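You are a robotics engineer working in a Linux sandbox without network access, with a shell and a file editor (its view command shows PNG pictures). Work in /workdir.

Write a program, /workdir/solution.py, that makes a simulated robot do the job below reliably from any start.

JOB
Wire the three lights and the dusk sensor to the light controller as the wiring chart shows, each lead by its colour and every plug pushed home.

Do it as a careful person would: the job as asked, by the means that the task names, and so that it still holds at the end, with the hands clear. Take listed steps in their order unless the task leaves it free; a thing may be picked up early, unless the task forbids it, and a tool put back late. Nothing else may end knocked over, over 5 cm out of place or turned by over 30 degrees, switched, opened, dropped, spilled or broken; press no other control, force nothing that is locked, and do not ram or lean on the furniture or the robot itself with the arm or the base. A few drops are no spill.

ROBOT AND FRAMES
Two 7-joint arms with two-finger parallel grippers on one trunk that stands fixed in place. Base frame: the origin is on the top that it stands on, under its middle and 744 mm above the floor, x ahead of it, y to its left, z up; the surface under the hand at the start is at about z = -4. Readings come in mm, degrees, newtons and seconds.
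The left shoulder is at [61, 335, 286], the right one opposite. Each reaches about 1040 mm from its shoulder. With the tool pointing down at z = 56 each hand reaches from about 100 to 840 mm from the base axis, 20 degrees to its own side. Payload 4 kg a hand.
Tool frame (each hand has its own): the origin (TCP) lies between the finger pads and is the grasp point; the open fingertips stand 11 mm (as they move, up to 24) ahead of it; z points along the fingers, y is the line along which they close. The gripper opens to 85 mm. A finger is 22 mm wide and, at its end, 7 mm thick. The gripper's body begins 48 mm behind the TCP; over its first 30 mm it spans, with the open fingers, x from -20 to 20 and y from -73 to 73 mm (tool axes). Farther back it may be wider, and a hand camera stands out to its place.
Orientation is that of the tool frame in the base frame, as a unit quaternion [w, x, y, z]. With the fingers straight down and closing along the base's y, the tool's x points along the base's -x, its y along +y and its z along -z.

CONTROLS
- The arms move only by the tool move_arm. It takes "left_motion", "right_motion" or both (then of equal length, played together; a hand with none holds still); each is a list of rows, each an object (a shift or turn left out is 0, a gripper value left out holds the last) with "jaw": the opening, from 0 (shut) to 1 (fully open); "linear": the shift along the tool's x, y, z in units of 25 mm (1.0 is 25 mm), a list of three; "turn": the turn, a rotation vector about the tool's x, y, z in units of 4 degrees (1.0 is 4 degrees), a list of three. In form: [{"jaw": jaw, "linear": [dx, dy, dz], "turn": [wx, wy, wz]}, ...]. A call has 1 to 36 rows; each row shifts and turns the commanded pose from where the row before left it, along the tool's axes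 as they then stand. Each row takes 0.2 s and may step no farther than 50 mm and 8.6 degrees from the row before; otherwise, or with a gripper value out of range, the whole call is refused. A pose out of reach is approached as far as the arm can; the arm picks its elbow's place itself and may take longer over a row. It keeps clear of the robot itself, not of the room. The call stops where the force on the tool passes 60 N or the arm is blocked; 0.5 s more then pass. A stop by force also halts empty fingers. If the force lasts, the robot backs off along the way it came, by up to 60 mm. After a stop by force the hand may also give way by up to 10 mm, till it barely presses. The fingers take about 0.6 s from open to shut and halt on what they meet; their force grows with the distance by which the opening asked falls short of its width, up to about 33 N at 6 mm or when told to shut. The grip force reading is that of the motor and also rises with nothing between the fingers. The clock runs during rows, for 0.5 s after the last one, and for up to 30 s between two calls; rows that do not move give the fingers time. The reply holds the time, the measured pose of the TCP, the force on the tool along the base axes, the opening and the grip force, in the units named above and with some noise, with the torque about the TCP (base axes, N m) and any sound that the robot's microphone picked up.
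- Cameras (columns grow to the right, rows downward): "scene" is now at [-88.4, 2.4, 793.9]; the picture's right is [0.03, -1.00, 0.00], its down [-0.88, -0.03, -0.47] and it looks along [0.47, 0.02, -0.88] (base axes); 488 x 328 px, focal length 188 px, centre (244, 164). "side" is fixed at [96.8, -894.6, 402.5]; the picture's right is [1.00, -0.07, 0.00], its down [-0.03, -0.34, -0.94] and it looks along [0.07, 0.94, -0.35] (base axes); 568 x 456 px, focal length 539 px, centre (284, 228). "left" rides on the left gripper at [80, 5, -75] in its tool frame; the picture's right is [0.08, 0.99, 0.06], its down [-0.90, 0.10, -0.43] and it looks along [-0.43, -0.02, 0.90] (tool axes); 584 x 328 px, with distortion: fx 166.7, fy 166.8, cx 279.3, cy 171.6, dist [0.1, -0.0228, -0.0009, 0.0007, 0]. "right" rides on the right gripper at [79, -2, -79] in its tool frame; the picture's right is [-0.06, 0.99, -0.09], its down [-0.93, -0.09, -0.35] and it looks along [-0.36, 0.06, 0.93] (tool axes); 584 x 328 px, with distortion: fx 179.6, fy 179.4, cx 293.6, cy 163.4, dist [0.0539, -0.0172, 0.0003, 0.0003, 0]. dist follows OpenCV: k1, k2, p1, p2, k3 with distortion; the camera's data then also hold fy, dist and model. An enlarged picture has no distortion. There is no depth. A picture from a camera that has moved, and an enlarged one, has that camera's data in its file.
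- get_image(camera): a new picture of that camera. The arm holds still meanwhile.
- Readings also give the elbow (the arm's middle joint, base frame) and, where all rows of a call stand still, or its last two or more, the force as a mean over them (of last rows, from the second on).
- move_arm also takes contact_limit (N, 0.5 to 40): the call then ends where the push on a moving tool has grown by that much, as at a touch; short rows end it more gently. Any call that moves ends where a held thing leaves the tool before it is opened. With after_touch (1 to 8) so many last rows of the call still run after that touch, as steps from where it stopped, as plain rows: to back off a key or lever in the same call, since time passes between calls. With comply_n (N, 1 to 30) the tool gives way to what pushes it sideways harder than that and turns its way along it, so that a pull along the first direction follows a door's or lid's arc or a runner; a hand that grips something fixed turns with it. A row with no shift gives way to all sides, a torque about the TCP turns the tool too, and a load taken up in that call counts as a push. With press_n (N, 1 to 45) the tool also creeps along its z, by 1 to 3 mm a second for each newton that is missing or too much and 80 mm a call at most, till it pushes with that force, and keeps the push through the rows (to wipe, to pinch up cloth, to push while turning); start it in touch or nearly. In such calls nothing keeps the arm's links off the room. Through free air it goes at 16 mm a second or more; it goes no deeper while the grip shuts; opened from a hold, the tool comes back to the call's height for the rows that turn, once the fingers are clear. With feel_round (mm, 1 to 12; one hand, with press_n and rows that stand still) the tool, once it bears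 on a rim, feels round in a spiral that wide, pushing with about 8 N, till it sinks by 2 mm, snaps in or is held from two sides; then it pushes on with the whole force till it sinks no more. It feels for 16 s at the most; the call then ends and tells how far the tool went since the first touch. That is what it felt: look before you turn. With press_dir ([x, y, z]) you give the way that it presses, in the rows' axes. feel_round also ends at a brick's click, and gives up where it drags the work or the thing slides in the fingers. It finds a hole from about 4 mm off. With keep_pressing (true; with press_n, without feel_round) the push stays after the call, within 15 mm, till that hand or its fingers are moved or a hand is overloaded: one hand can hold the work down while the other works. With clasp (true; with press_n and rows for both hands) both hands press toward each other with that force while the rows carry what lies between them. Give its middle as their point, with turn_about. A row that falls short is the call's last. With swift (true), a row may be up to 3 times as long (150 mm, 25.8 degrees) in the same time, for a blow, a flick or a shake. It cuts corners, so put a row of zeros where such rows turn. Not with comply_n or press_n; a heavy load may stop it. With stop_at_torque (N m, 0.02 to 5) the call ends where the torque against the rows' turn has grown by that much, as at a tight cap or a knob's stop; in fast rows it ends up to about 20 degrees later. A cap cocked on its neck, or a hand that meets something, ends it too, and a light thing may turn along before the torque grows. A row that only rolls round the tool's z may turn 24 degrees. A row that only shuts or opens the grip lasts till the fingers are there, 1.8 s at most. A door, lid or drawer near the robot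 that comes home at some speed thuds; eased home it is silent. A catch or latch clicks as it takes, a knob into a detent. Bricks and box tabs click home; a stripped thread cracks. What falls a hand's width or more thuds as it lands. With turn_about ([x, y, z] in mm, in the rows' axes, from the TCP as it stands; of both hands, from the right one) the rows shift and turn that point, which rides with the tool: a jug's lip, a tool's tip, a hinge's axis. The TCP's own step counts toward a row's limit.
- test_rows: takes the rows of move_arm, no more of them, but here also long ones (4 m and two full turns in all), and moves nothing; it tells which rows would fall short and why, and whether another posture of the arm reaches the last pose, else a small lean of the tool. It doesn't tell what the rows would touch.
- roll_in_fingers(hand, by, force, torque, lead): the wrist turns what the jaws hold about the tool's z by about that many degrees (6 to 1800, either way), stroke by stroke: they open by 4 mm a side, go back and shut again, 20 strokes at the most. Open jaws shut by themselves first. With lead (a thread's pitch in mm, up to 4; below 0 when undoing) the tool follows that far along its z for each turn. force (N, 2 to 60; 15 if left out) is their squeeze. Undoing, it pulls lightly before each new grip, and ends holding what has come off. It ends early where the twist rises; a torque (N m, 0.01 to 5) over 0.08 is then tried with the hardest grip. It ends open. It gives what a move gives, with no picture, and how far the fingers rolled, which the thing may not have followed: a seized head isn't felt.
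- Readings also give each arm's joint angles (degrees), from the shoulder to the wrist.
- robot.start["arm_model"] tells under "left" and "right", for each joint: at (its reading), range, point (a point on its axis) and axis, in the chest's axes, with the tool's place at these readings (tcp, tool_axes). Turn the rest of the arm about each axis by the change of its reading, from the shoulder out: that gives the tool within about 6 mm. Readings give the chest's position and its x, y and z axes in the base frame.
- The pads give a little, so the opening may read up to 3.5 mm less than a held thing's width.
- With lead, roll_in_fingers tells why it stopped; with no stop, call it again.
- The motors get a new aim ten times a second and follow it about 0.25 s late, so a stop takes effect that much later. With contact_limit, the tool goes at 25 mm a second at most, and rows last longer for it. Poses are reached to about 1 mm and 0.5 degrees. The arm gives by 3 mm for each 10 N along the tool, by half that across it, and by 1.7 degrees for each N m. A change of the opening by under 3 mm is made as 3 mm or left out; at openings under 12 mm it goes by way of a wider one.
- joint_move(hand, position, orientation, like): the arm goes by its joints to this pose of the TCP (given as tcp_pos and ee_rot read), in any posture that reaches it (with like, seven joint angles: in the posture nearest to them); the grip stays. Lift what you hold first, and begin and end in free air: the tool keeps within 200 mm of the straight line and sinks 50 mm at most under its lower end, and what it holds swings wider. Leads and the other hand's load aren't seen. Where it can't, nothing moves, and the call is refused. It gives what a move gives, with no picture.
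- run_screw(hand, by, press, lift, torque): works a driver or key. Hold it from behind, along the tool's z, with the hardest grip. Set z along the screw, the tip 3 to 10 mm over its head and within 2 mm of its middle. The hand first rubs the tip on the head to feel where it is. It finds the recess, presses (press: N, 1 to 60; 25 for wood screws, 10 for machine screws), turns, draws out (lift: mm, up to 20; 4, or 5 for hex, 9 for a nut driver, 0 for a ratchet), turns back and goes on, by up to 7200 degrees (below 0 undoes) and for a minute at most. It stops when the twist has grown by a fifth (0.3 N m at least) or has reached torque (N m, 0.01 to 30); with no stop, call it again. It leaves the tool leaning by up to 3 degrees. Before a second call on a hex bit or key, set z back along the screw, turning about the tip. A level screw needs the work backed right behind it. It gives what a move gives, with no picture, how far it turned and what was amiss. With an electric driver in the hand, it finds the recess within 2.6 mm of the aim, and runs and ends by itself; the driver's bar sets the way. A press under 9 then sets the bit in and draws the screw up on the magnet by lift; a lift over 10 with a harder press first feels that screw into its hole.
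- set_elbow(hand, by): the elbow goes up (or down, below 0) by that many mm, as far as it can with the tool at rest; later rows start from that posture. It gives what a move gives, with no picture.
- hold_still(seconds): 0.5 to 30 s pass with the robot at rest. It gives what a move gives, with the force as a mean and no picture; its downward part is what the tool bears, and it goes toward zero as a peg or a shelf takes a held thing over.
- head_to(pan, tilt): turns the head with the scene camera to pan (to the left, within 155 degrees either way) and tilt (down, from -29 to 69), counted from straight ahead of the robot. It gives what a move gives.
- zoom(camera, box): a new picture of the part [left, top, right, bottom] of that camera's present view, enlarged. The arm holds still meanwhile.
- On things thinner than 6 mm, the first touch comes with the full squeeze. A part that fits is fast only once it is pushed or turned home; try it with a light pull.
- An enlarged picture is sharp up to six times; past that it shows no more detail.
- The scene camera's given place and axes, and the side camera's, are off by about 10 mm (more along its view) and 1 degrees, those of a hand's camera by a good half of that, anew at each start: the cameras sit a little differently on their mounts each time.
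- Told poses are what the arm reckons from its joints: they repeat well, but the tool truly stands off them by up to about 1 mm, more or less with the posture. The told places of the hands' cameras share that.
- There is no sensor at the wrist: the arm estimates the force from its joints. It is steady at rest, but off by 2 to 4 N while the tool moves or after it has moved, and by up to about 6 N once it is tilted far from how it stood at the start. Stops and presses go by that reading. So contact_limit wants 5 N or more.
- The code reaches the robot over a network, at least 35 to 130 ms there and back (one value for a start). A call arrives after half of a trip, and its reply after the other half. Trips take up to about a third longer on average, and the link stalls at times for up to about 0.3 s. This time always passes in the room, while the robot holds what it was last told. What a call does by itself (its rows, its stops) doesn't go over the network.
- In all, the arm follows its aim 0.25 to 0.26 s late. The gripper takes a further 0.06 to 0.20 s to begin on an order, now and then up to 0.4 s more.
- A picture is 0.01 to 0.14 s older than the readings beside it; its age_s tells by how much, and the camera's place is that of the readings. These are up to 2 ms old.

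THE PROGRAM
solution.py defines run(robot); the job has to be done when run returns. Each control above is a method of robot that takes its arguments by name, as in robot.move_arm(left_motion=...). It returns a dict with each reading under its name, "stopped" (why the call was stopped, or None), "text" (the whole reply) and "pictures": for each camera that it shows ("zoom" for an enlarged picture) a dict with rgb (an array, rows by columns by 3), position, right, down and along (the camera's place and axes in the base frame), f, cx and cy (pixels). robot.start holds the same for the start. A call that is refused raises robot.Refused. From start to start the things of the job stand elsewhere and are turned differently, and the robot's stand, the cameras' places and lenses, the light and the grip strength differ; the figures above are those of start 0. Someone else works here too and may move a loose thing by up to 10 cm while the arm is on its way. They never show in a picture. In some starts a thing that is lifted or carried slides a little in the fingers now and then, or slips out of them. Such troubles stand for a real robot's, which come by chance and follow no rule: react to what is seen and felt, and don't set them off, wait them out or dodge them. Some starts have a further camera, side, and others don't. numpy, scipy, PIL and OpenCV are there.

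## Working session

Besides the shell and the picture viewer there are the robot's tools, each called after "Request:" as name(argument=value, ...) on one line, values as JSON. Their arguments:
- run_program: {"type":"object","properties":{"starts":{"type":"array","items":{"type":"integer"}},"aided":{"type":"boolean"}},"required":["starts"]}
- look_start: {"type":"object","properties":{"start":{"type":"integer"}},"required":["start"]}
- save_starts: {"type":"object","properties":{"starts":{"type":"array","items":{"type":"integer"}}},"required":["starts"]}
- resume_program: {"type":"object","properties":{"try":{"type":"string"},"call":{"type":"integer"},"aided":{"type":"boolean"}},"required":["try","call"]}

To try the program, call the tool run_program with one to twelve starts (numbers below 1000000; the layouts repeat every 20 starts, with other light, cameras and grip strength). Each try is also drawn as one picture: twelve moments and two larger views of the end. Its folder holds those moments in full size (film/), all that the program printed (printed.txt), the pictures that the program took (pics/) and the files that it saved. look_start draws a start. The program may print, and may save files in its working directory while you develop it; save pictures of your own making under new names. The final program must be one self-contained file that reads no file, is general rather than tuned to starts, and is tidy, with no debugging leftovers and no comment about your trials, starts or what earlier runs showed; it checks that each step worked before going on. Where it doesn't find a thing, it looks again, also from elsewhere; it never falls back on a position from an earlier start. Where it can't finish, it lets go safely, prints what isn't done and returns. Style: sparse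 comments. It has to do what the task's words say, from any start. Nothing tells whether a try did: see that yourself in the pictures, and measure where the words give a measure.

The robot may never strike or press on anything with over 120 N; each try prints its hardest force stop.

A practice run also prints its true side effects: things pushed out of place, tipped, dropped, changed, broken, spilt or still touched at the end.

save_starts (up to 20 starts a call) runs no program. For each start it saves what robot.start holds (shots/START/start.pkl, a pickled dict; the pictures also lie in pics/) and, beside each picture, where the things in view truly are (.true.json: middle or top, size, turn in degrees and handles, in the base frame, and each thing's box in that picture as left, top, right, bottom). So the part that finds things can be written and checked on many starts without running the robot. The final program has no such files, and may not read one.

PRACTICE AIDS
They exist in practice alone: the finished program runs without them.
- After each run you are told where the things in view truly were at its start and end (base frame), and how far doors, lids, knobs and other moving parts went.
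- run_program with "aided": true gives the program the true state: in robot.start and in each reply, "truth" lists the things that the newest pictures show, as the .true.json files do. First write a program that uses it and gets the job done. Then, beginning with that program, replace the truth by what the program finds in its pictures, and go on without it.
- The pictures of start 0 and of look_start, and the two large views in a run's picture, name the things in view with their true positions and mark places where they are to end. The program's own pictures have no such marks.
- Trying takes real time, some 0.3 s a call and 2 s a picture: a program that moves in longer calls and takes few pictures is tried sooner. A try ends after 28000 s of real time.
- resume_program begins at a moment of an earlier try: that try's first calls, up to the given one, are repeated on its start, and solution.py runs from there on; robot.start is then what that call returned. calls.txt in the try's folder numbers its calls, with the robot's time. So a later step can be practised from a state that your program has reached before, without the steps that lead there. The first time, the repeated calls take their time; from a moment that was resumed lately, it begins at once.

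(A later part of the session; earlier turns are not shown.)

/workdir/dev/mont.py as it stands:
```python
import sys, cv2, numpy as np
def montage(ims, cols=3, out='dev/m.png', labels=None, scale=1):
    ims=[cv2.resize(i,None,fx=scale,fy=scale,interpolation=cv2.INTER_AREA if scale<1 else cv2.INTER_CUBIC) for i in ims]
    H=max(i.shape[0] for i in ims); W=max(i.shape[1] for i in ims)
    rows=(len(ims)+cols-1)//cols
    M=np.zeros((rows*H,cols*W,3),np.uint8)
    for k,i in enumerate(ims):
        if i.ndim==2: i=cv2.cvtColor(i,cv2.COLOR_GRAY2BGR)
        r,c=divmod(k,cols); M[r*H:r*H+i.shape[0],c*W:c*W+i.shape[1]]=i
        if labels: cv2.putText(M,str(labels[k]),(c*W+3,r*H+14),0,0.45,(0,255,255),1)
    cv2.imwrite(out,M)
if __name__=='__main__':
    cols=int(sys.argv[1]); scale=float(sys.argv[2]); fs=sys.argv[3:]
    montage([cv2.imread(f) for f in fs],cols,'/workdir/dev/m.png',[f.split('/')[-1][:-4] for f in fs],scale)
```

View /workdir/dev/m.png

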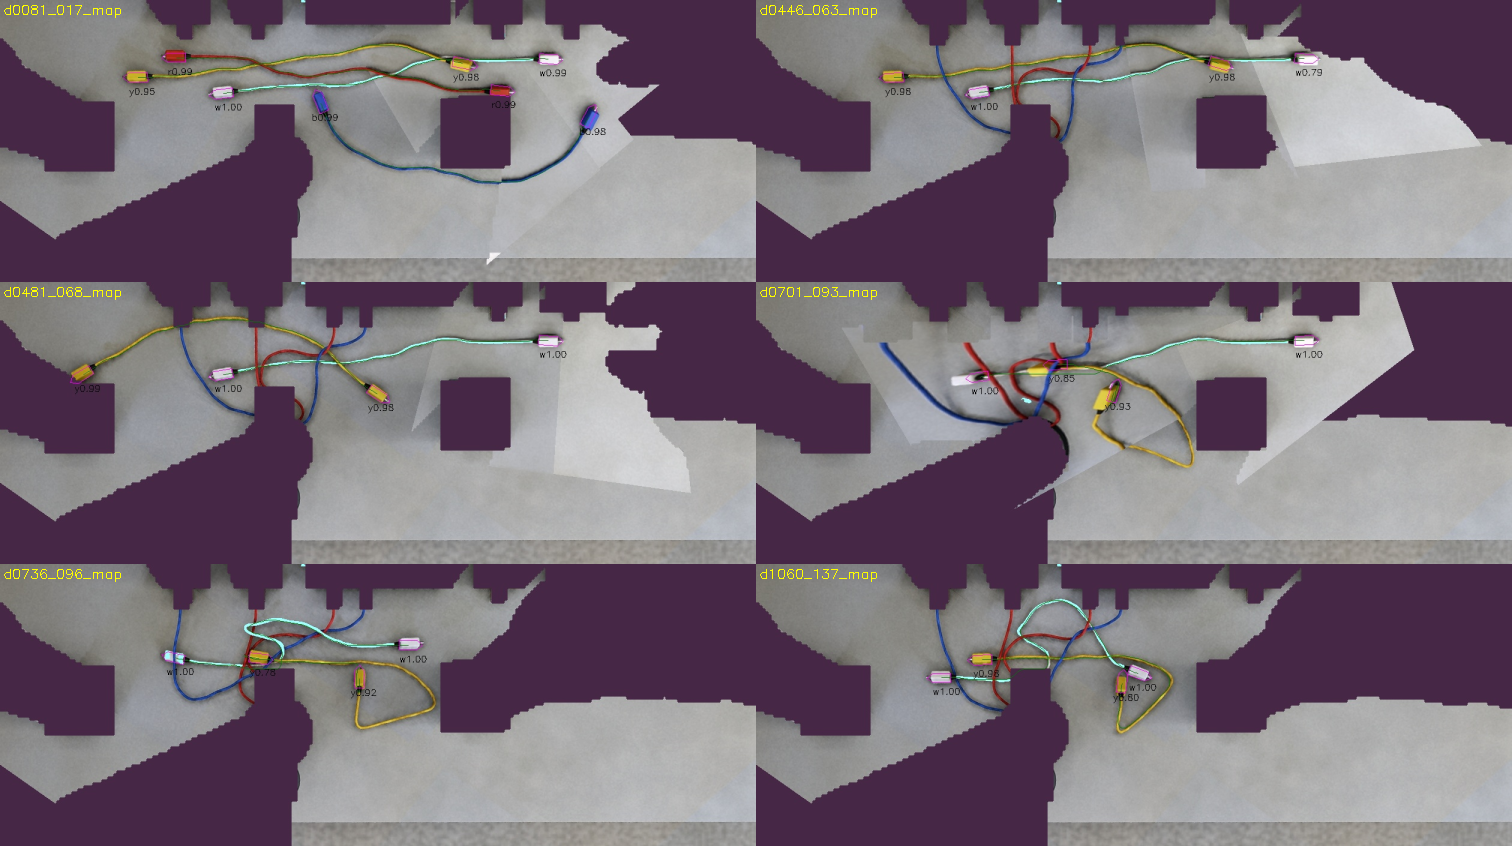

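```bash
cd /workdir && python3 dev/mont.py 2 0.7 $(ls runs/028_start277/d0755*held.jpg | head -1) $(ls runs/028_start277/d0828*held.jpg) $(ls runs/028_start277/d1002*held.jpg | head -1) && cat src/e_leads.py
```

```text
# ---------------------------------------------------------------- plugs and cords

@dataclass
class Plug:
    """A plug's body, twice as long as wide; the columns of turn are the pin's direction, left and up."""
    colour: str
    middle: np.ndarray
    turn: np.ndarray
    width: float
    score: float = 0

    @property
    def pose(self):
        return self.middle, self.turn

    @property
    def pin(self):
        return self.turn[:, 0]

    @property
    def tail(self):
        return self.middle - 1.7 * self.width * self.pin

    def varied(self, x):
        """Middles, turns and widths for rows of shifts, turns and growth."""
        return (self.middle + x[..., :3] @ self.turn.T, self.turn @ Rotation.from_rotvec(x[..., 3:6], degrees=True).as_matrix(),
                self.width + x[..., 6])

    def at(self, points):
        return self.middle + self.width * np.asarray(points) @ self.turn.T


def body_outline(eyes):
    """Points, normals and weights along the body's outline, in plug widths, for eyes in the plug's frame."""
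    rounding = 0.16
    half = np.array([1, 0.5, 0.5]) - rounding
    sides = np.array([s for s in itertools.product((-1, 0, 1), repeat=3) if s.count(0) == 1]).repeat(4, 0)
    edges = (sides == 0) * half
    points = sides * half + edges * np.tile([-0.9, -0.3, 0.3, 0.9], 12)[:, None]
    across = np.cross(edges, unit(points - eyes[:, None]))
    normals = unit(across) * np.sign((across * points).sum(-1, keepdims=True))
    weights = ((sides * eyes[:, None] > half).sum(-1) == 1) * np.sqrt(length(across))
    return points + rounding * normals, normals, weights


def boot_outline(eyes):
    """The same for the black boot behind the body."""
    side = unit(np.cross(X, eyes))
    frames = np.stack([np.broadcast_to(X, side.shape), side, np.cross(side, X)], 1)
    flank = [(x, s * r, 0, 0, s, 0) for x, r in [(-1.12, 0.3), (-1.3, 0.27), (-1.48, 0.23)] for s in (-1, 1)]
    collar = [(-1, 0.325 * y, 0.325 * z, 0.7, 0.7 * y, 0.7 * z) for y, z in [(-0.6, 0.8), (0, 1), (0.6, 0.8)]]
    table = np.array(flank + collar + [(-1.6, 0, 0.14, -1.3, 0, 0)] * 2)
    return table[:, :3] @ frames, table[:, 3:] @ frames, np.ones((len(eyes), len(table)))


def likeness(rgb, colour):
    """Grows by about one across a clear edge into a thing of that colour."""
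    if colour == 'black':
        return -2.5 * np.log(rgb.max(-1) + 15)
    if colour == 'white':
        return 7 * np.log(rgb.min(-1) + 15)
    return 4 * tint(rgb, colour)


def outline_scores(view, colour, middles, turns, widths, reach):
    """How clearly the picture shows a plug's edges in each of many poses, from 0 to 1."""
    back = np.swapaxes(turns, 1, 2)
    eyes = apply(back, view.position - middles) / widths[:, None]
    scores = 0
    for outline, shade, share in [(body_outline, colour, 0.65), (boot_outline, 'black', 0.35)]:
        points, normals, weights = outline(eyes)
        inside, outside = (likeness(view.sample(middles[:, None] + (points * widths[:, None, None] + step * normals) @ back), shade)
                           for step in (-reach, reach))
        contrast = np.maximum(np.tanh(inside - outside), -0.2)
        scores = scores + share * (contrast * weights).sum(1) / weights.sum(1)
    return scores


def filling(view, plug):
    """The share of a plug's body that shows its colour."""
    offsets = list(itertools.product(np.linspace(-0.4, 0.8, 5), (-0.3, 0, 0.3), (0, 0.3)))
    rgb = view.sample(plug.at([offsets]))
    if plug.colour != 'white':
        return np.mean(tint(rgb, plug.colour) > 0.25)
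    return np.mean((np.ptp(rgb, axis=-1) < 0.2 * rgb.max(-1)) & (rgb.min(-1) > 0.6 * rgb.min(-1).max()))


def fit_plug(view, guess, doubt, reaches=(2.5, 1.5, 0.8)):
    """Fits a plug's outline; doubt is given for its shifts, its turns and its width."""
    random, doubt = np.random.default_rng(0), np.array(doubt) + 1e-6
    x = random.normal(0, 1, (400, 7))
    for reach in np.repeat(reaches, 3):
        best = x[np.argsort(0.01 * (x * x).sum(1) - outline_scores(view, guess.colour, *guess.varied(x * doubt), reach))[:25]]
        x = random.multivariate_normal(best.mean(0), 1.3 * np.cov(best.T) + 0.002 * np.eye(7), 200)
    x = best.mean(0) * doubt
    return Plug(guess.colour, *guess.varied(x), outline_scores(view, guess.colour, *guess.varied(x[None]), 1.5)[0])


def nearest_edges(view, plug, reach):
    """Points of a plug's outline, and the pixel, direction and clearness of the edge that is seen next to each."""
    eye = (view.position - plug.middle) @ plug.turn / plug.width
    steps, parts = np.arange(-reach, reach, 0.05)[:, None] / plug.width, []
    for outline, shade in [(body_outline, plug.colour), (boot_outline, 'black')]:
        points, normals, weights = outline(eye[None])
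        points, normals = points[weights > 0], normals[weights > 0]
        profiles = view.sample(plug.at(points[:, None] + steps * normals[:, None])) @ CHANNELS[shade]
        drops = np.maximum(-ndimage.gaussian_filter1d(profiles, 3, order=1, mode='nearest'), 0)
        edges, beyond = (view.project(plug.at(points + (steps[drops.argmax(1)] + out) * normals)) for out in (0, 0.1))
        parts.append((points, edges, unit(beyond - edges), np.tanh(drops.max(1) / 5)))
    return map(np.concatenate, zip(*parts))


def measure_plug(view, guess, doubt):
    """Fits a plug in a close view, and then draws the outline onto the edges."""
    plug, x = fit_plug(view, guess, 2 * np.array(doubt)), np.zeros(7)
    blurred = 0.3 * view.focal[0] / length(plug.middle - view.position)

    def misses(x):
        pixels = view.project(Plug(guess.colour, *guess.varied(x * doubt)).at(points))
        return np.append(clearness * ((pixels - edges) * outward).sum(1) / blurred, x)

    for reach in (2, 1.5, 1, 0.7):
        points, edges, outward, clearness = nearest_edges(view, plug, reach)
        x = least_squares(misses, x, loss='soft_l1').x
        plug = Plug(guess.colour, *guess.varied(x * doubt), plug.score)
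    return plug


def cord_mask(rgb, colour):
    if colour == 'white':
        pale = blur(rgb.min(-1), 0.9)
        table = cv2.resize(cv2.medianBlur(np.minimum(pale, 255).astype('u1')[::3, ::3], 21), pale.shape[::-1])
        mask = (pale > 1.09 * cv2.morphologyEx(pale, cv2.MORPH_OPEN, disc(11))) & (pale > table + 0.16 * (225. - table))
    else:
        mask = tint(blur(rgb, 0.7), colour) > 0.38
    _, labels, stats, _ = cv2.connectedComponentsWithStats(mask.astype('u1'))
    return mask & (stats[:, 4] > (70 if colour == 'white' else 30))[labels]


def black_spots(rgb, valid):
    light = blur(rgb.max(-1), 1.5) + 1
    shade = light / cv2.morphologyEx(light, cv2.MORPH_CLOSE, np.ones((19, 19)))
    spots = (shade == cv2.erode(shade, np.ones((13, 13)))) & (shade < 0.5) & valid
    return np.argwhere(spots)[np.argsort(shade[spots])[:30], ::-1]


def plug_at(spot, views, width):
    """The loose plug whose boot shows as a black spot on the table, or None; its cord may prop it up on its nose."""
    view, fits = min(views, key=lambda view: np.abs(view.project(spot) / view.size - 0.5).max()), []
    for pitch, height in [(0, 5.5), (22, 18), (42, 29)]:
        turns = spin(Z, np.arange(0, 720, 10)) @ spin(Y, pitch)
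        middles = view.on_plane(view.project(spot), spot + height * Z) + turns[:, :, 0] * np.repeat([1.25, 1.45], 36)[:, None] * width
        scores = np.array([outline_scores(view, colour, middles, turns, np.full(72, width), 3) for colour in COLOURS])
        shade, k = np.unravel_index(scores.argmax(), scores.shape)
        plug = Plug(COLOURS[shade], middles[k], turns[k], width, scores.max())
        for least in (0.42, 0.55):
            if plug.score > least and all(worth < 0.85 for worth, _ in fits):
                plug = fit_plug(view, plug, (2, 2, 2, 18, 8, 6, 0.2) if pitch else (2, 2, 0, 0, 0, 6, 0.6), (2.2, 1.3))
                dbg_found(plug, view, pitch)
                fits += [(plug.score - 0.14 * (pitch > 0), plug)] * bool(filling(view, plug) > 0.65 and view.shows(plug.middle))
                plug = replace(plug, turn=spin(Z, 180) @ plug.turn)
    worth, plug = max(fits, key=lambda fit: fit[0], default=(0, None))
    return plug if plug and worth > (0.72 if plug.colour == 'white' else 0.6) else None


class TableMap:
    """Part of the table as if seen from straight above, a millimetre to the pixel."""

    def __init__(self, frame, ahead, behind, aside):
        self.frame = Frame(frame.at(ahead, aside, 3), frame.inward)
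        self.rgb = np.zeros((ahead + behind, 2 * aside, 3), 'f4')
        self.seen = np.zeros(self.rgb.shape[:2], bool)
        self.cords, self.plugs = {}, []

    def place(self, pixels):
        return self.frame.at(-pixels[..., 1], -pixels[..., 0])

    def pixel(self, points):
        return np.clip(-self.frame.local(points)[..., 1::-1], 0, np.array(self.seen.shape[::-1]) - 1).round().astype(int)

    def read(self, image, points):
        pixels = self.pixel(points)
        return image[pixels[..., 1], pixels[..., 0]]

    def points(self, step):
        rows, columns = self.seen.shape
        return self.place(np.moveaxis(np.mgrid[:rows:step, :columns:step][::-1], 0, -1) + step // 2)

    def add(self, views, blinds, width):
        """Takes in enlarged pictures that were all made from one place."""
        size = self.seen.shape[::-1]
        hidden = cv2.resize(blinds.hides(views[0].position, self.points(5)).astype('f4'), size) > 0.2
        fresh = np.zeros_like(hidden)
        for view in views:
            lens = np.array([[view.focal[0], 0, view.centre[0]], [0, view.focal[1], view.centre[1]], Z])
            warp = lens @ view.axes @ np.column_stack([-self.frame.left, -self.frame.inward, self.frame.origin - view.position])
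            flat = cv2.warpPerspective(np.dstack([view.rgb, np.ones(view.rgb.shape[:2], 'f4')]), warp, size,
                                       flags=cv2.INTER_LINEAR | cv2.WARP_INVERSE_MAP)
            ahead = np.add.outer(warp[2, 1] * np.arange(size[1]), warp[2, 0] * np.arange(size[0])) + warp[2, 2] > 0
            part = (flat[..., 3] > 0.99) & ahead & ~hidden & ~fresh
            self.rgb[part] = flat[part, :3]
            fresh |= part
        if not fresh.any():
            raise Trouble('the table is not in view')
        self.seen |= fresh
        rgb = self.rgb[tuple(ndimage.distance_transform_edt(~fresh, return_distances=False, return_indices=True))]
        self.cords = {colour: np.where(fresh, cord_mask(rgb, colour), self.cords.get(colour, False)) for colour in COLOURS}
        found = self.plugs + [plug for boot in self.place(black_spots(rgb, fresh)) if (plug := plug_at(boot, views, width))]
        self.plugs = []
        for plug in sorted(found, key=lambda plug: -plug.score):
            if all(length(plug.middle - other.middle) > 13 for other in self.plugs):
                self.plugs.append(plug)

    def distance(self, colours, points):
        """How far points are from the leads of these colours."""
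        bare = ~np.any([self.cords[colour] for colour in colours], 0)
        return self.read(cv2.distanceTransform(bare.astype('u1'), cv2.DIST_L2, 3), points)

    def elbow_room(self, colour, points):
        return self.distance(set(COLOURS) - {colour}, points)

    def underpasses(self, colour, run, others):
        """Where along a run one of the other cords lies on top and breaks it in two."""
        cord = self.cords[colour]
        nearest = tuple(ndimage.distance_transform_edt(~cord, return_distances=False, return_indices=True))
        breaks = np.flatnonzero(np.diff(self.read(ndimage.label(cord)[0][nearest], run)))
        return breaks[self.distance(others, run[breaks]) < 5] if others else breaks[:0]

    def trace(self, colour, posts, start=None, end=None):
        """The likeliest run of a cord between the posts; an end that is not given is where it was last seen."""
        cell = 3
        on = cv2.dilate(self.cords[colour].astype('u1'), disc(3))[::cell, ::cell] > 0
        unseen = ~self.seen[::cell, ::cell]
        if on.sum() < 20:
            raise Trouble(f'the {colour} cord is not in view')
        if start is None:
            start = self.trace(colour, posts, self.place(cell * blobs(on, 1)[0][0]))[-1]
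        solid = length((self.points(cell)[..., None, :] - posts)[..., :2]).min(-1) < 48
        toll, worth = (np.select([solid, on, unseen], values[:3], values[3]).ravel() for values in [(99, 1, 5, 30), (-9, 1, -0.4, -3)])
        index = np.arange(on.size).reshape(on.shape)
        a = np.tile(index[:-1, 1:-1].ravel(), 4)
        b = a + np.repeat([1, on.shape[1], on.shape[1] - 1, on.shape[1] + 1], len(a) // 4)
        graph = coo_matrix(((toll[a] + toll[b]) * np.repeat([1, 1.41], len(a) // 2), (a, b)), (on.size,) * 2)
        first = index[tuple(self.pixel(start)[::-1] // cell)]
        before = dijkstra(graph, directed=False, indices=first, return_predecessors=True)[1]
        if end is None:
            jump, worth = np.where(before < 0, first, before), np.where(before < 0, 0, worth)
            for _ in range(10):
                worth, jump = worth + worth[jump], jump[jump]
        last = worth.argmax() if end is None else index[tuple(self.pixel(end)[::-1] // cell)]
        cells = np.column_stack(np.unravel_index(way_back(before, last)[::-1], on.shape))
        return self.place(ndimage.gaussian_filter1d(cell * cells[:, ::-1].astype(float), 2, axis=0, mode='nearest'))
```

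View /workdir/dev/m.png

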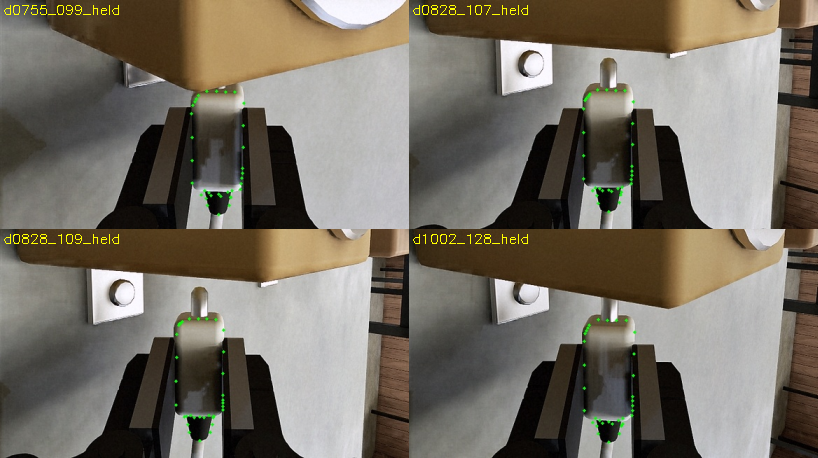

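```bash
cd /workdir && cat dev/at.py dev/t16.py; cat src/f_space.py
```

```text
exec(open('/workdir/dev/lib.py').read())
CH={'red':('A','STEP'),'blue':('B','POST'),'yellow':('C','SENSOR'),'white':('D','SPOT')}
def at(run,call):
    """state at the map drawn at that call"""
    rig,site,views,tr=restore(glob.glob(f'/workdir/runs/{run}/*site.pkl')[0]); site.chart=CH
    num=lambda f:int(os.path.basename(f)[1:5])
    prev=max([0]+[num(f) for f in glob.glob(f'/workdir/runs/{run}/*map.jpg') if num(f)<call])
    job=Job(site); m=None
    for f in sorted(glob.glob(f'/workdir/runs/{run}/*views.pkl')):
        if prev<num(f)<=call:
            views,blinds,seated,table,state,head=unpack(f)[:6]
            if m is None:
                rig.state=state; rig.head=head; site.seated=seated; rig.table=site.bench.origin[2]=table; site.furnish(); m=TableMap(site.bench,40,430,630)
                for a in rig.arms.values(): a.aim=a.pose
            m.add(views,blinds,16.3)
            for h in seated.values(): m.plugs=[p for p in m.plugs if p.colour!=h.colour or length(np.cross(unit(h.middle-views[0].position),p.middle-h.middle))>16]
    site.width=np.median([p.width for p in m.plugs]+[16])-0.3
    E={e.socket:e for c in COLOURS for e in job.ends_of(c,m) if e.socket not in site.seated}; m.plugs=[e.plug for e in E.values() if e.plug]
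    return rig,site,job,m,E
import sys
ARGS=sys.argv[1:]
exec(open('/workdir/dev/at.py').read())
_d=dbg
def dbg(*a):
    if a[0].strip() not in ('rank',): print('   ',*[np.round(x,1) if isinstance(x,float) else x for x in a])
for x in ARGS:
    r,c,*nm=x.split(':')
    rig,site,job,m,E=at(r if '_' in r else '016_start'+r,int(c)); ends=list(E.values()); t=time.time()
    order=sorted(ends,key=lambda e:job.precedence(e,ends,m),reverse=True)
    print(x,[(e.socket,round(float(job.precedence(e,ends,m)[0]))) for e in order])
    for e in ([E[nm[0]]] if nm else order):
        step,mv=job.next_move(e,m)
        print('  ',e.socket,'covers',site.bench.local(e.run[e.covers])[:,:2].round().tolist(),step.__name__,dbg_move(mv),int(time.time()-t),'s',flush=True)
        if mv: break
# ---------------------------------------------------------------- the robot's body and the room

class Kinematics:
    """One arm, reduced to its upright pose, where the joint axes run z, y, z, y, z, y, z."""

    def __init__(self, model, chest):
        self.limits = np.array(model['range'], float)
        self.points = np.array(model['point'] + [model['tcp']], float) + chest
        self.axes = unit(model['axis'])
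        self.tool = np.array(model['tool_axes'], float).T
        points, turns = self.chain(-np.array(model['at']))
        self.signs = np.sign(apply(turns, self.axes).sum(1))
        self.axes = np.eye(3)[[2, 1, 2, 1, 2, 1, 2]] * self.signs[:, None]
        self.points, self.tool = points, turns[6] @ self.tool

    def chain(self, q):
        """Joint points, ending with the TCP, and each link's rotation."""
        q = np.asarray(q, float)
        R = np.eye(3)
        points, turns = [np.broadcast_to(self.points[0], q.shape[:-1] + (3,))], []
        for j in range(7):
            R = R @ spin(self.axes[j], q[..., j])
            turns.append(R)
            points.append(points[-1] + R @ (self.points[j + 1] - self.points[j]))
        return np.stack(points, -2), np.stack(turns, -3)

    def pose(self, q):
        points, turns = self.chain(q)
        return points[..., 7, :], turns[..., 6, :, :] @ self.tool

    def postures(self, p, R, step=6, margin=4):
        """All joint vectors that reach a pose, sampled along the first joint."""
        P = self.points
        upper, fore = P[3, 2] - P[1, 2], P[5, 2] - P[3, 2]
        offset = P[5, 1] - P[2, 1]
        turn = R @ self.tool.T
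        wrist = p - turn @ (P[7] - P[5])
        t1 = np.repeat(np.arange(-174., 175, step), 2)
        w = apply(spin([0, 0, 1], -t1), wrist - P[0]) - [0, P[2, 1] - P[0, 1], P[1, 2] - P[0, 2]]
        with np.errstate(invalid='ignore', divide='ignore'):
            t4 = self.signs[3] * np.arccos(((w * w).sum(1) - offset ** 2 - upper ** 2 - fore ** 2) / (2 * upper * fore))
            vx, vz = fore * np.sin(t4), upper + fore * np.cos(t4)
            ux = np.sqrt(vx ** 2 + offset ** 2 - w[:, 1] ** 2) * np.resize([1, -1], len(t1))
        t3 = np.arctan2(w[:, 1], ux) - np.arctan2(offset, vx)
        t2 = np.arctan2(w[:, 0], w[:, 2]) - np.arctan2(ux, vz)
        arm = np.column_stack([t1, np.degrees(t2), np.degrees(t3), np.degrees(t4)])[np.isfinite(ux)]
        M = turn
        for j in range(4):
            M = spin(np.abs(self.axes[j]), -arm[:, j]) @ M
        hand = np.degrees(np.column_stack([np.arctan2(M[:, 1, 2], M[:, 0, 2]), np.arccos(np.clip(M[:, 2, 2], -1, 1)),
                                           np.arctan2(M[:, 2, 1], -M[:, 2, 0])]))
        flipped = hand * [1, -1, 1] + [180, 0, 180]
        q = wrap(np.vstack([np.hstack([arm, hand]), np.hstack([arm, flipped])]) * self.signs)
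        return q[self.slack(q) > margin]

    def spans(self, p, R):
        """Whether the wrist is neither too near the shoulder nor too far from it in all these poses."""
        stretch = length(p - length(self.points[7] - self.points[5]) * R[..., 2] - self.points[1])
        return 290 < stretch.min() and stretch.max() < 718

    def slack(self, q):
        return np.minimum(q - self.limits[:, 0], self.limits[:, 1] - q).min(-1)


def ball_row(start, end, radius, count):
    start, end = np.asarray(start, float)[..., None, :], np.asarray(end, float)[..., None, :]
    centres = start + np.linspace(0, 1, count)[:, None] * (end - start)
    return np.concatenate([centres, np.full(centres.shape[:-1] + (1,), radius)], -1)


def finger_reach(gap):
    return 24 - 13 * (gap / 85) ** 2


def gripper_balls(gap):
    """The gripper in its tool frame, as rows of centre and radius."""
    y = gap / 2
    pad = [(7, 4, 4.5, 4.5), (4.5, 7, 18, 8), (4.5, 7, 32, 8), (4, 17, 51, 15)]
    finger = np.array([(x, y + out, finger_reach(gap) - back, r) for side, out, back, r in pad for x in (-side, side)]
                      + [(0, 15, -42, 22), (0, 38 + y / 2, -48, 20), (0, 46 + y / 3, -70, 22)])
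    return np.vstack([finger, finger * [1, -1, 1, 1], [(0, 0, -88, 39), (0, 0, -120, 46), (-38, 0, -106, 27)]])


def hand_balls(p, R, gap):
    balls = np.vstack([gripper_balls(gap), [(0, 0, -160, 48), (79, 0, -98, 28), (55, 0, -118, 22),
                                            (54, -22, -155, 33), (54, 22, -155, 33)]])
    centres = p[..., None, :] + balls[:, :3] @ np.swapaxes(R, -1, -2)
    return np.concatenate([centres, np.broadcast_to(balls[:, 3:], centres.shape[:-1] + (1,))], -1)


def link_balls(points):
    """The upper arm, and the forearm with the wrist."""
    shoulder, elbow, wrist, flange = (points[..., j, :] for j in (1, 3, 5, 6))
    return (np.concatenate([ball_row(shoulder, elbow, 58, 8), ball_row(elbow, elbow, 72, 1)], -2),
            np.concatenate([ball_row(elbow, wrist, 52, 7), ball_row(wrist, wrist, 64, 1),
                            ball_row(wrist, 0.3 * wrist + 0.7 * flange, 48, 4)], -2))


@dataclass
class Space:
    """Obstacles: balls, and boxes given as middle, axes and half sizes."""
    balls: np.ndarray
    boxes: list

    def plus(self, *balls):
        return Space(np.vstack([self.balls, *balls]), self.boxes)

    def distance(self, points):
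        flat = points.reshape(-1, 3)
        gap = (cdist(flat, self.balls[:, :3]) - self.balls[:, 3]).min(1)
        for middle, axes, half in self.boxes:
            outside = np.maximum(np.abs((flat - middle) @ axes.T) - half, 0)
            gap = np.minimum(gap, np.sqrt((outside * outside) @ np.ones(3)))
        return gap.reshape(points.shape[:-1])

    def clearance(self, balls):
        return (self.distance(balls[..., :3]) - balls[..., 3]).min(-1)

    def hides(self, eye, points):
        rays = points.reshape(-1, 3) - eye
        far, to_ball = length(rays)[:, None], self.balls[:, :3] - eye
        along = (rays / far).astype('f4') @ to_ball.T.astype('f4')
        tangent = np.sqrt(np.maximum(length(to_ball) ** 2 - self.balls[:, 3] ** 2, 0))
        hidden = ((tangent > 0) & (along > tangent) & (along < far + self.balls[:, 3] / 2)).any(1)
        for middle, axes, half in self.boxes:
            start, step = axes @ (eye - middle), rays @ axes.T + 1e-9
            a, b = (-half - start) / step, (half - start) / step
            hidden |= np.maximum(np.minimum(a, b).max(1), 0) < np.minimum(np.maximum(a, b).min(1), 1)
        return hidden.reshape(points.shape[:-1])


def robot_stand(feet):
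    """The camera mast with its head, and the arms' fixed columns."""
    balls = [ball_row([0, 0, 5], [0, 0, 40], 56, 3), ball_row([0, 0, 110], [-135, 0, 700], 28, 24), [[-135, 0, 810, 125]]]
    base = Frame(np.zeros(3), X)
    boxes = [base.box((-109, 79), (-29, 29), (66, 114)), base.box((-700, -110), (-20, 20), (0, 560))]
    for x, y, _ in feet:
        balls += [ball_row([x, y, 10], [x, y, 240], 52, 10), ball_row([x, y, 286], [x, y, 286], 68, 1)]
        boxes.append(base.box((x - 58, x + 58), (y - 58, y + 58), (-9, 3)))
    return Space(np.vstack(balls), boxes)
```

```bash
cd /workdir && grep -h ' bench ' runs/024_*/log.txt runs/028_*/log.txt | cut -c1-260 | head -30; ls -d runs/024_* runs/028_* | tr '\n' ' '; cat dev/dbg.py
```

```text
[41 79s] bench [336.7 -33.9  -4. ] 1.45 {'left': array([ 7.6, -2.4,  6.2, -0.1,  0.3,  0.6]), 'right': array([ 6.8, -5.8,  5.7, -0.4,  0.8,  0.2]), 'scene': array([-5.8,  6.1,  0.9,  0.5,  0. ,  0.6])}
[47 80s] bench [318.6 173.4  -4. ] -5.93 {'left': array([-1. ,  1.6, -1.2, -0.2,  0.4,  0.4]), 'right': array([-2.4, -1.7,  9.5, -0.6, -0. , -0.1]), 'scene': array([-15.1,  -4. ,  11.8,   0.3,  -0. ,  -0.9])}
[50 102s] bench [346.7 142.9  -4. ] -5.2 {'left': array([-1. , -1.3, -2.3, -0.2,  0. ,  0.4]), 'right': array([-2.4, -1.3, -7.9, -0.4, -0.4, -0.7]), 'scene': array([ 2.5,  0.6, -3.3, -0.1,  0.1, -0. ])}
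[43 82s] bench [336.9 -20.2  -4. ] 3.98 {'left': array([ 4.1,  1.9,  8.9,  0.1, -0.5, -0.4]), 'right': array([-2.7, -2.9,  3. , -0.2,  0.1, -0.4]), 'scene': array([-11.7,  -3.3,   8.2,  -0.3,   1. ,  -0.3])}
[48 95s] bench [316.6  16.9  -4. ] -5.02 {'left': array([ 1. ,  4.1,  5.9, -0.1, -0.2,  0.2]), 'right': array([-0.8,  2.3,  5.3, -0.3,  0.1, -0.1]), 'scene': array([-3. , -0.6,  3.8, -0. , -0. , -0.3])}
[45 84s] bench [302.3  10.6  -4. ] -1.99 {'left': array([-5.5, -5.3, -1.6,  0.4, -1.1,  0.1]), 'right': array([-3.9, -3.1, -8.1,  0.1,  0.1,  0.4]), 'scene': array([-0.6,  2.4,  5.3,  0.2,  0.5,  0.1])}
[52 105s] bench [349.8 187.4  -4. ] -41.97 {'left': array([ 2.5, -2.2, -5.1, -0.5,  0.3,  0.4]), 'right': array([ 8.5,  0.5,  0.9,  0. ,  0. , -0.4]), 'scene': array([ 62.8,   6.5, 414.9,   1.2,  -1.5,   0.6])}
[46 83s] bench [305.4  97.1  -4. ] 3.16 {'left': array([ 1. ,  2.9,  5.8, -0.2,  0.1,  0.4]), 'right': array([ 0.6, -0.5,  1.9, -0.4,  0.1, -0.1]), 'scene': array([ 6.8, -0.7,  4.4, -0.2,  0.1,  0.7])}
[43 85s] bench [ 322.7 -163.7   -4. ] 6.15 {'left': array([  0.9,  11.9, -13.1,  -0.1,   0.3,  -0.5]), 'right': array([-5.4, -3.5,  5.8,  0.3, -0. , -0.5]), 'scene': array([-4.3,  3.1, -3.8,  0.8,  1.8,  1.1])}
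[49 90s] bench [352.  151.7  -4. ] -45.57 {'left': array([ 1.5,  2. ,  3.1, -0.3,  0.1, -0.1]), 'right': array([ -1.1,   4.7, -10.7,   0.1,  -0.2,   0.4]), 'scene': array([-0.5,  1.3,  1.5,  0.2,  0.1, -0. ])}
[112 305s] bench [ 240.8 -169.5   -4. ] -0.81 {'left': array([ 0.3,  1.2,  5.7, -0.1, -0.3,  0. ]), 'right': array([ 4.6,  9.6, -0.8, -0.3,  0. , -0.4]), 'scene': array([  9.8,  -6.1, -18.2,  -0.7,  -0.9,   0.1])}
[44 88s] bench [335.3 -30.4  -4. ] -0.4 {'left': array([-1.5, -1.3, -2.8, -0.2,  0.1, -0.4]), 'right': array([-4.3,  0.3, -2.4, -0.2,  0. , -0.6]), 'scene': array([ 4.7, -5.3,  4.3, -0.5, -0.1,  1.2])}
[48 89s] bench [318.5 173.8  -4. ] -5.89 {'left': array([ 0.7, -4.5,  7. ,  0. , -0.3, -0.3]), 'right': array([ 1.3,  4.9,  7.1,  0.4,  0.5, -0.4]), 'scene': array([ 6.3,  6.9,  2.1,  0.2,  0. , -0.4])}
[44 82s] bench [323.7 -35.4  -4. ] -1.52 {'left': array([-10.1,  -3.6,   0.3,   0.7,  -0.1,   0.2]), 'right': array([ -4.7,  -3.3, -11.9,   0.5,   0.8,   0.2]), 'scene': array([  4.2,   4.1, -10.3,   0.4,   0.2,   0.2])}
[43 70s] bench [349.1 186.8  -4. ] -41.83 {'left': array([ 4.6, -6. ,  3.3, -0.4, -0.1,  0.3]), 'right': array([ 6. ,  3.3, -6.3, -0.4, -0.2,  0.3]), 'scene': array([ 2.9, -2.1, 10.1,  0.1, -0.4, -0.1])}
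[43 85s] bench [328.1 -46.6  -4. ] 0.04 {'left': array([ 4.9, -1.5,  7.3,  0.2, -0.5, -0. ]), 'right': array([-4.7,  4.4, -3.1, -0.8, -0.8,  0.1]), 'scene': array([ 2. , -0.5,  2.2,  0. ,  0.6,  0.8])}
[47 89s] bench [305.5  96.9  -4. ] 3.06 {'left': array([ 8.9,  0.1,  8.4, -0.3, -0.2, -0.3]), 'right': array([ 0.2,  3.3, 16.1,  0.3, -0.4, -0.3]), 'scene': array([-8.4, -6.5,  2.9, -0.4, -0.7, -0.2])}
[43 77s] bench [321.5  29.1  -4. ] -3.58 {'left': array([ 0.7,  6.1,  0.3, -0.3,  0.2, -0.3]), 'right': array([ 0.3,  2.2,  0.8,  0.4, -0.3,  0.2]), 'scene': array([-4.4,  3.6,  3.1,  0.4,  0.3,  0. ])}
[44 85s] bench [341.1  -2.8  -4. ] 4.03 {'left': array([-0.7,  1.9,  6.9, -0.7, -0.2,  0. ]), 'right': array([ 2.1,  2.8, 10.3, -0.9, -0.3,  0.2]), 'scene': array([ 0. ,  4.2, -5.8,  0.4,  0.3,  0.5])}
[51 103s] bench [320.3 168.   -4. ] -4.52 {'left': array([ 4.5, -0.6, 31.2, -0.7, -0. , -0. ]), 'right': array([-2.2,  3.8,  0.6, -0.8, -0.1,  0.7]), 'scene': array([-5.1,  0.5,  9.1, -0. ,  1. ,  0.6])}
[41 68s] bench [350.9 153.4  -4. ] -44.04 {'left': array([ 0.3,  0.8,  3.6,  0.1, -0.4,  0.1]), 'right': array([-4.7,  1.8, -1.8, -0.4, -0.4,  0.3]), 'scene': array([-4.5, -1.7, -9.2, -0.9,  0.1, -1. ])}
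[44 74s] bench [351.4 151.8  -4. ] -45.62 {'left': array([-0.4,  0.5, 12.2,  0.9,  0.4,  0.5]), 'right': array([-0.7,  2.6, -0.4, -0. ,  0.2, -0.5]), 'scene': array([ 3.6,  4.2, -0.7, -0.1, -0.1,  0.3])}
[47 77s] bench [ 310.6 -202.8   -4. ] 1.9 {'left': array([ 0.1, -8.1,  2.8,  0. ,  0.5,  0.1]), 'right': array([-6.5, -1.8,  1.4,  0.2,  0.3, -0.4]), 'scene': array([-0.2,  6.1,  8.9,  0.3, -0.5,  0. ])}
[46 92s] bench [ 241.7 -169.5   -4. ] -0.74 {'left': array([ 3.5, -3.4, 10.6,  0.4, -0.4,  0.7]), 'right': array([ -8.5,  -0.5, -12.5,  -0.3,  -0.3,  -0.3]), 'scene': array([-1.9,  0.5,  8.6,  0.4,  0.3, -0.9])}
runs/024_start240 runs/024_start241 runs/024_start242 runs/024_start243 runs/024_start244 runs/024_start245 runs/024_start247 runs/024_start249 runs/024_start251 runs/024_start255 runs/024_start257 runs/024_start259 runs/028_start261 runs/028_start266 runs/028_start267 runs/028_start268 runs/028_start269 runs/028_start270 runs/028_start272 runs/028_start273 runs/028_start274 runs/028_start275 runs/028_start276 runs/028_start277 import pickle as _pickle, time as _time
np.set_printoptions(precision=1, suppress=True, linewidth=200)
_N = [0]
np.seterr(over='ignore')
_T0 = _time.time()
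def dbg(*a):
    print(f'[{_time.time()-_T0:.0f}]', *[np.round(x, 2) if isinstance(x, (float, np.floating)) else x for x in a], flush=True)
def dbg_image(name, image):
    _N[0] += 1
    image = np.clip(np.asarray(image, float), 0, 255).astype('u1')
    cv2.imwrite(f'd{_N[0]:03d}_{name}.jpg', image[..., ::-1] if image.ndim == 3 else image)
def dbg_save(name, *things):
    _N[0] += 1
    def plain(t):
        if isinstance(t, (list, tuple)): return [plain(x) for x in t]
        if isinstance(t, dict): return {k: plain(x) for k, x in t.items()}
        if hasattr(t, '__dataclass_fields__'):
            d = {k: plain(getattr(t, k)) for k in t.__dataclass_fields__}
            if 'rgb' in d: d['rgb'] = np.clip(d['rgb'], 0, 255).astype('u1')
            return {'_cls': type(t).__name__, **d}
        return t
    _pickle.dump(plain(things), open(f'd{_CALLS[0]:04d}_{_N[0]:03d}_{name}.pkl', 'wb'))
_CALLS = [0]
_SIM = [0.0]
_TRUTH = {}
def dbg(*a):
    print(f'[{_CALLS[0]} {_SIM[0]:.0f}s]', *[np.round(x, 2) if isinstance(x, (float, np.floating)) else x for x in a], flush=True)
def dbg_call(control, arguments, reply):
    _CALLS[0] += 1
    _SIM[0] = reply.get('time', _SIM[0])
    if reply.get('truth'): _TRUTH['now'] = reply['truth']
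    extra = [l for l in reply['text'].split('\n') if l and not l.startswith(('time', 'left_', 'right_', 'chest', 'head', 'left joints', 'right joints'))]
    if control not in ('zoom', 'get_image') and (extra or reply['stopped']): dbg('  >', control, reply['stopped'], extra)
def dbg_hop(arm, q, p):
    if np.abs(arm.q - q).max() > 8 or length(arm.pose[0] - p) > 2: dbg('  hop off', arm.hand, q, arm.q, arm.pose[0] - p)
def dbg_marks(image, points, lines=()):
    image = np.ascontiguousarray(np.clip(image, 0, 255).astype('u1'))
    for p in points: cv2.circle(image, tuple(np.round(p).astype(int).tolist()), 16, (255, 0, 255), 1)
    for l in lines: cv2.polylines(image, [np.round(l).astype('i4')], False, (0, 255, 0), 1)
    return image
def dbg_image(name, image):
    _N[0] += 1
    image = np.clip(np.asarray(image, float), 0, 255).astype('u1')
    cv2.imwrite(f'd{_CALLS[0]:04d}_{_N[0]:03d}_{name}.jpg', image[..., ::-1] if image.ndim == 3 else image)
def dbg_sockets(site):
    dbg('bench', site.bench.origin, heading(site.bench.inward), site.rig.errors)
    dbg({name: (site.bench.local(s.origin)[1:], ''.join(g.view.camera[0] for g in site.sightings if g.name == name)) for name, s in site.sockets.items()})
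if '_f' not in globals():
    import builtins as _b
    def print(*a, flush=True):
        with open('log.txt', 'a') as f: _b.print(*a, file=f)
def dbg_found(plug, view, pitch):
    _TRUTH.setdefault('found', []).append((plug, filling(view, plug), pitch))
def dbg_ease(arm, pose, q):
    drift = 0 if q is None else np.abs(arm.q - q).max()
    if drift > 22 or length(arm.pose[0] - pose[0]) > 3 or length(arm.force) > 8:
        dbg('  ease', arm.hand, 'off', arm.pose[0] - pose[0], angle_between(arm.pose[1], pose[1]), 'F', arm.force, 'q', arm.q, 'plan', q)
def dbg_true(plug):
    T = [t for t in _TRUTH.get('now') or [] if t['name'] == plug.colour + ' plug']
    if not T: return None
    t = min(T, key=lambda t: length(plug.middle - t['centre']))
    return plug.turn.T @ (plug.middle - t['centre']), round(t['size'][2] / 3.3, 1), t.get('tilt'), int(round(np.degrees(np.arccos(plug.pin[2]))))
def dbg_plug(name, view, plug, guess=None):
    im = np.ascontiguousarray(np.clip(view.rgb, 0, 255).astype('u1'))
    eye = (plug.turn.T @ (view.position - plug.middle) / plug.width)[None]
    for outline in (body_outline, boot_outline):
        pts, _, w = outline(eye)
        for uv in view.project(plug.middle + pts[0][w[0] > 0] * plug.width @ plug.turn.T):
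            cv2.circle(im, tuple(np.clip(uv, -99, 9999).round().astype(int).tolist()), 2, (0, 255, 0), -1)
    dbg_image(name, im)
    rel = () if guess is None else (guess.turn.T @ (plug.middle - guess.middle), Rotation.from_matrix(guess.turn.T @ plug.turn).as_rotvec(degrees=True))
    dbg(' ', name, plug.colour, 'score', plug.score, 'fill', filling(view, plug), 'w', plug.width, *rel, 'true', dbg_true(plug))
    dbg_save(name, view, plug, guess)
def dbg_state(job, table, ends):
    rig, site = job.rig, job.site
    dbg_map(table, table.plugs, [e.run for e in ends])
    dbg('ends', [(e.colour, e.socket, site.bench.local(e.run[0])[:2].round().tolist(), e.plug and round(float(e.plug.score), 2), int(e.wrapped)) for e in ends])
def dbg_map(m, plugs=(), routes=(), name='map'):
    im = np.ascontiguousarray(np.clip(m.rgb, 0, 255).astype('u1'))
    im[~m.seen] = (70, 40, 70)
    im[m.cords['white']] = (160, 255, 255)
    for r in routes: cv2.polylines(im, [m.pixel(r).astype('i4')], False, (0, 120, 0), 1)
    for p in plugs:
        c = p.middle + np.array([[1, .5, 0], [1.6, 0, 0], [1, -.5, 0], [-1, -.5, 0], [-1, .5, 0]]) * p.width @ p.turn.T
        cv2.polylines(im, [m.pixel(c).astype('i4')], True, (255, 0, 255), 1)
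        cv2.putText(im, f'{p.colour[0]}{p.score:.2f}', tuple((m.pixel(p.middle) + [-15, 28]).tolist()), 0, 0.5, (0, 0, 0), 1)
    dbg_image(name, im)
def dbg_move(m):
    if not m: return '-'
    R = m.grip[1]; roll = compose(m.poses[-1], inverse(m.grip))[1]
    return f"{m.arm.hand[0]} t{np.degrees(np.arcsin(R[0,2])):.0f}{'F' if R[1,1]<0 else ''} l{np.degrees(np.arcsin(R[2,1]*np.sign(R[1,1]))):.0f} r{np.degrees(np.arcsin(roll[2,1])):.0f} c{m.cost:.0f} n{len(m.poses)} h{max(p[2] for p, _ in m.poses[1:-1]):.0f}"
def dbg_views(job, views, blinds):
    rig, site = job.rig, job.site
    if '_f' in globals(): return
    if 'saved' not in _TRUTH:
        _TRUTH['saved'] = 1
        dbg_save('site', site.bench, site.sockets, rig.errors, views, {k: v for k, v in rig.state.items() if k != 'pictures'},
                 {**rig.robot.start, 'pictures': {k: v for k, v in rig.robot.start['pictures'].items() if k != 'side'}}, _TRUTH.get('now'))
    else:
        dbg_save('views', views, blinds, site.seated, rig.table, {k: v for k, v in rig.state.items() if k != 'pictures'}, rig.head)
def dbg_end(site):
    import builtins
    site.rig.look('scene', site.bench.corners((-250, 60), (-380, 380), (0, 60)))
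    builtins.print('SEATED', len(site.seated), 'calls', _CALLS[0])
def dbg_fingers(arm, name):
    p, R = arm.pose
    for camera, radius in ((arm.hand, 62), ('scene', 170)):
        view = arm.rig.true(arm.rig.look(camera, around(p - 10 * R[:, 2], radius)))
        dbg_image(name, view.rgb)
        if camera in HANDS: dbg_save(name, view, arm.pose, arm.gap)
```

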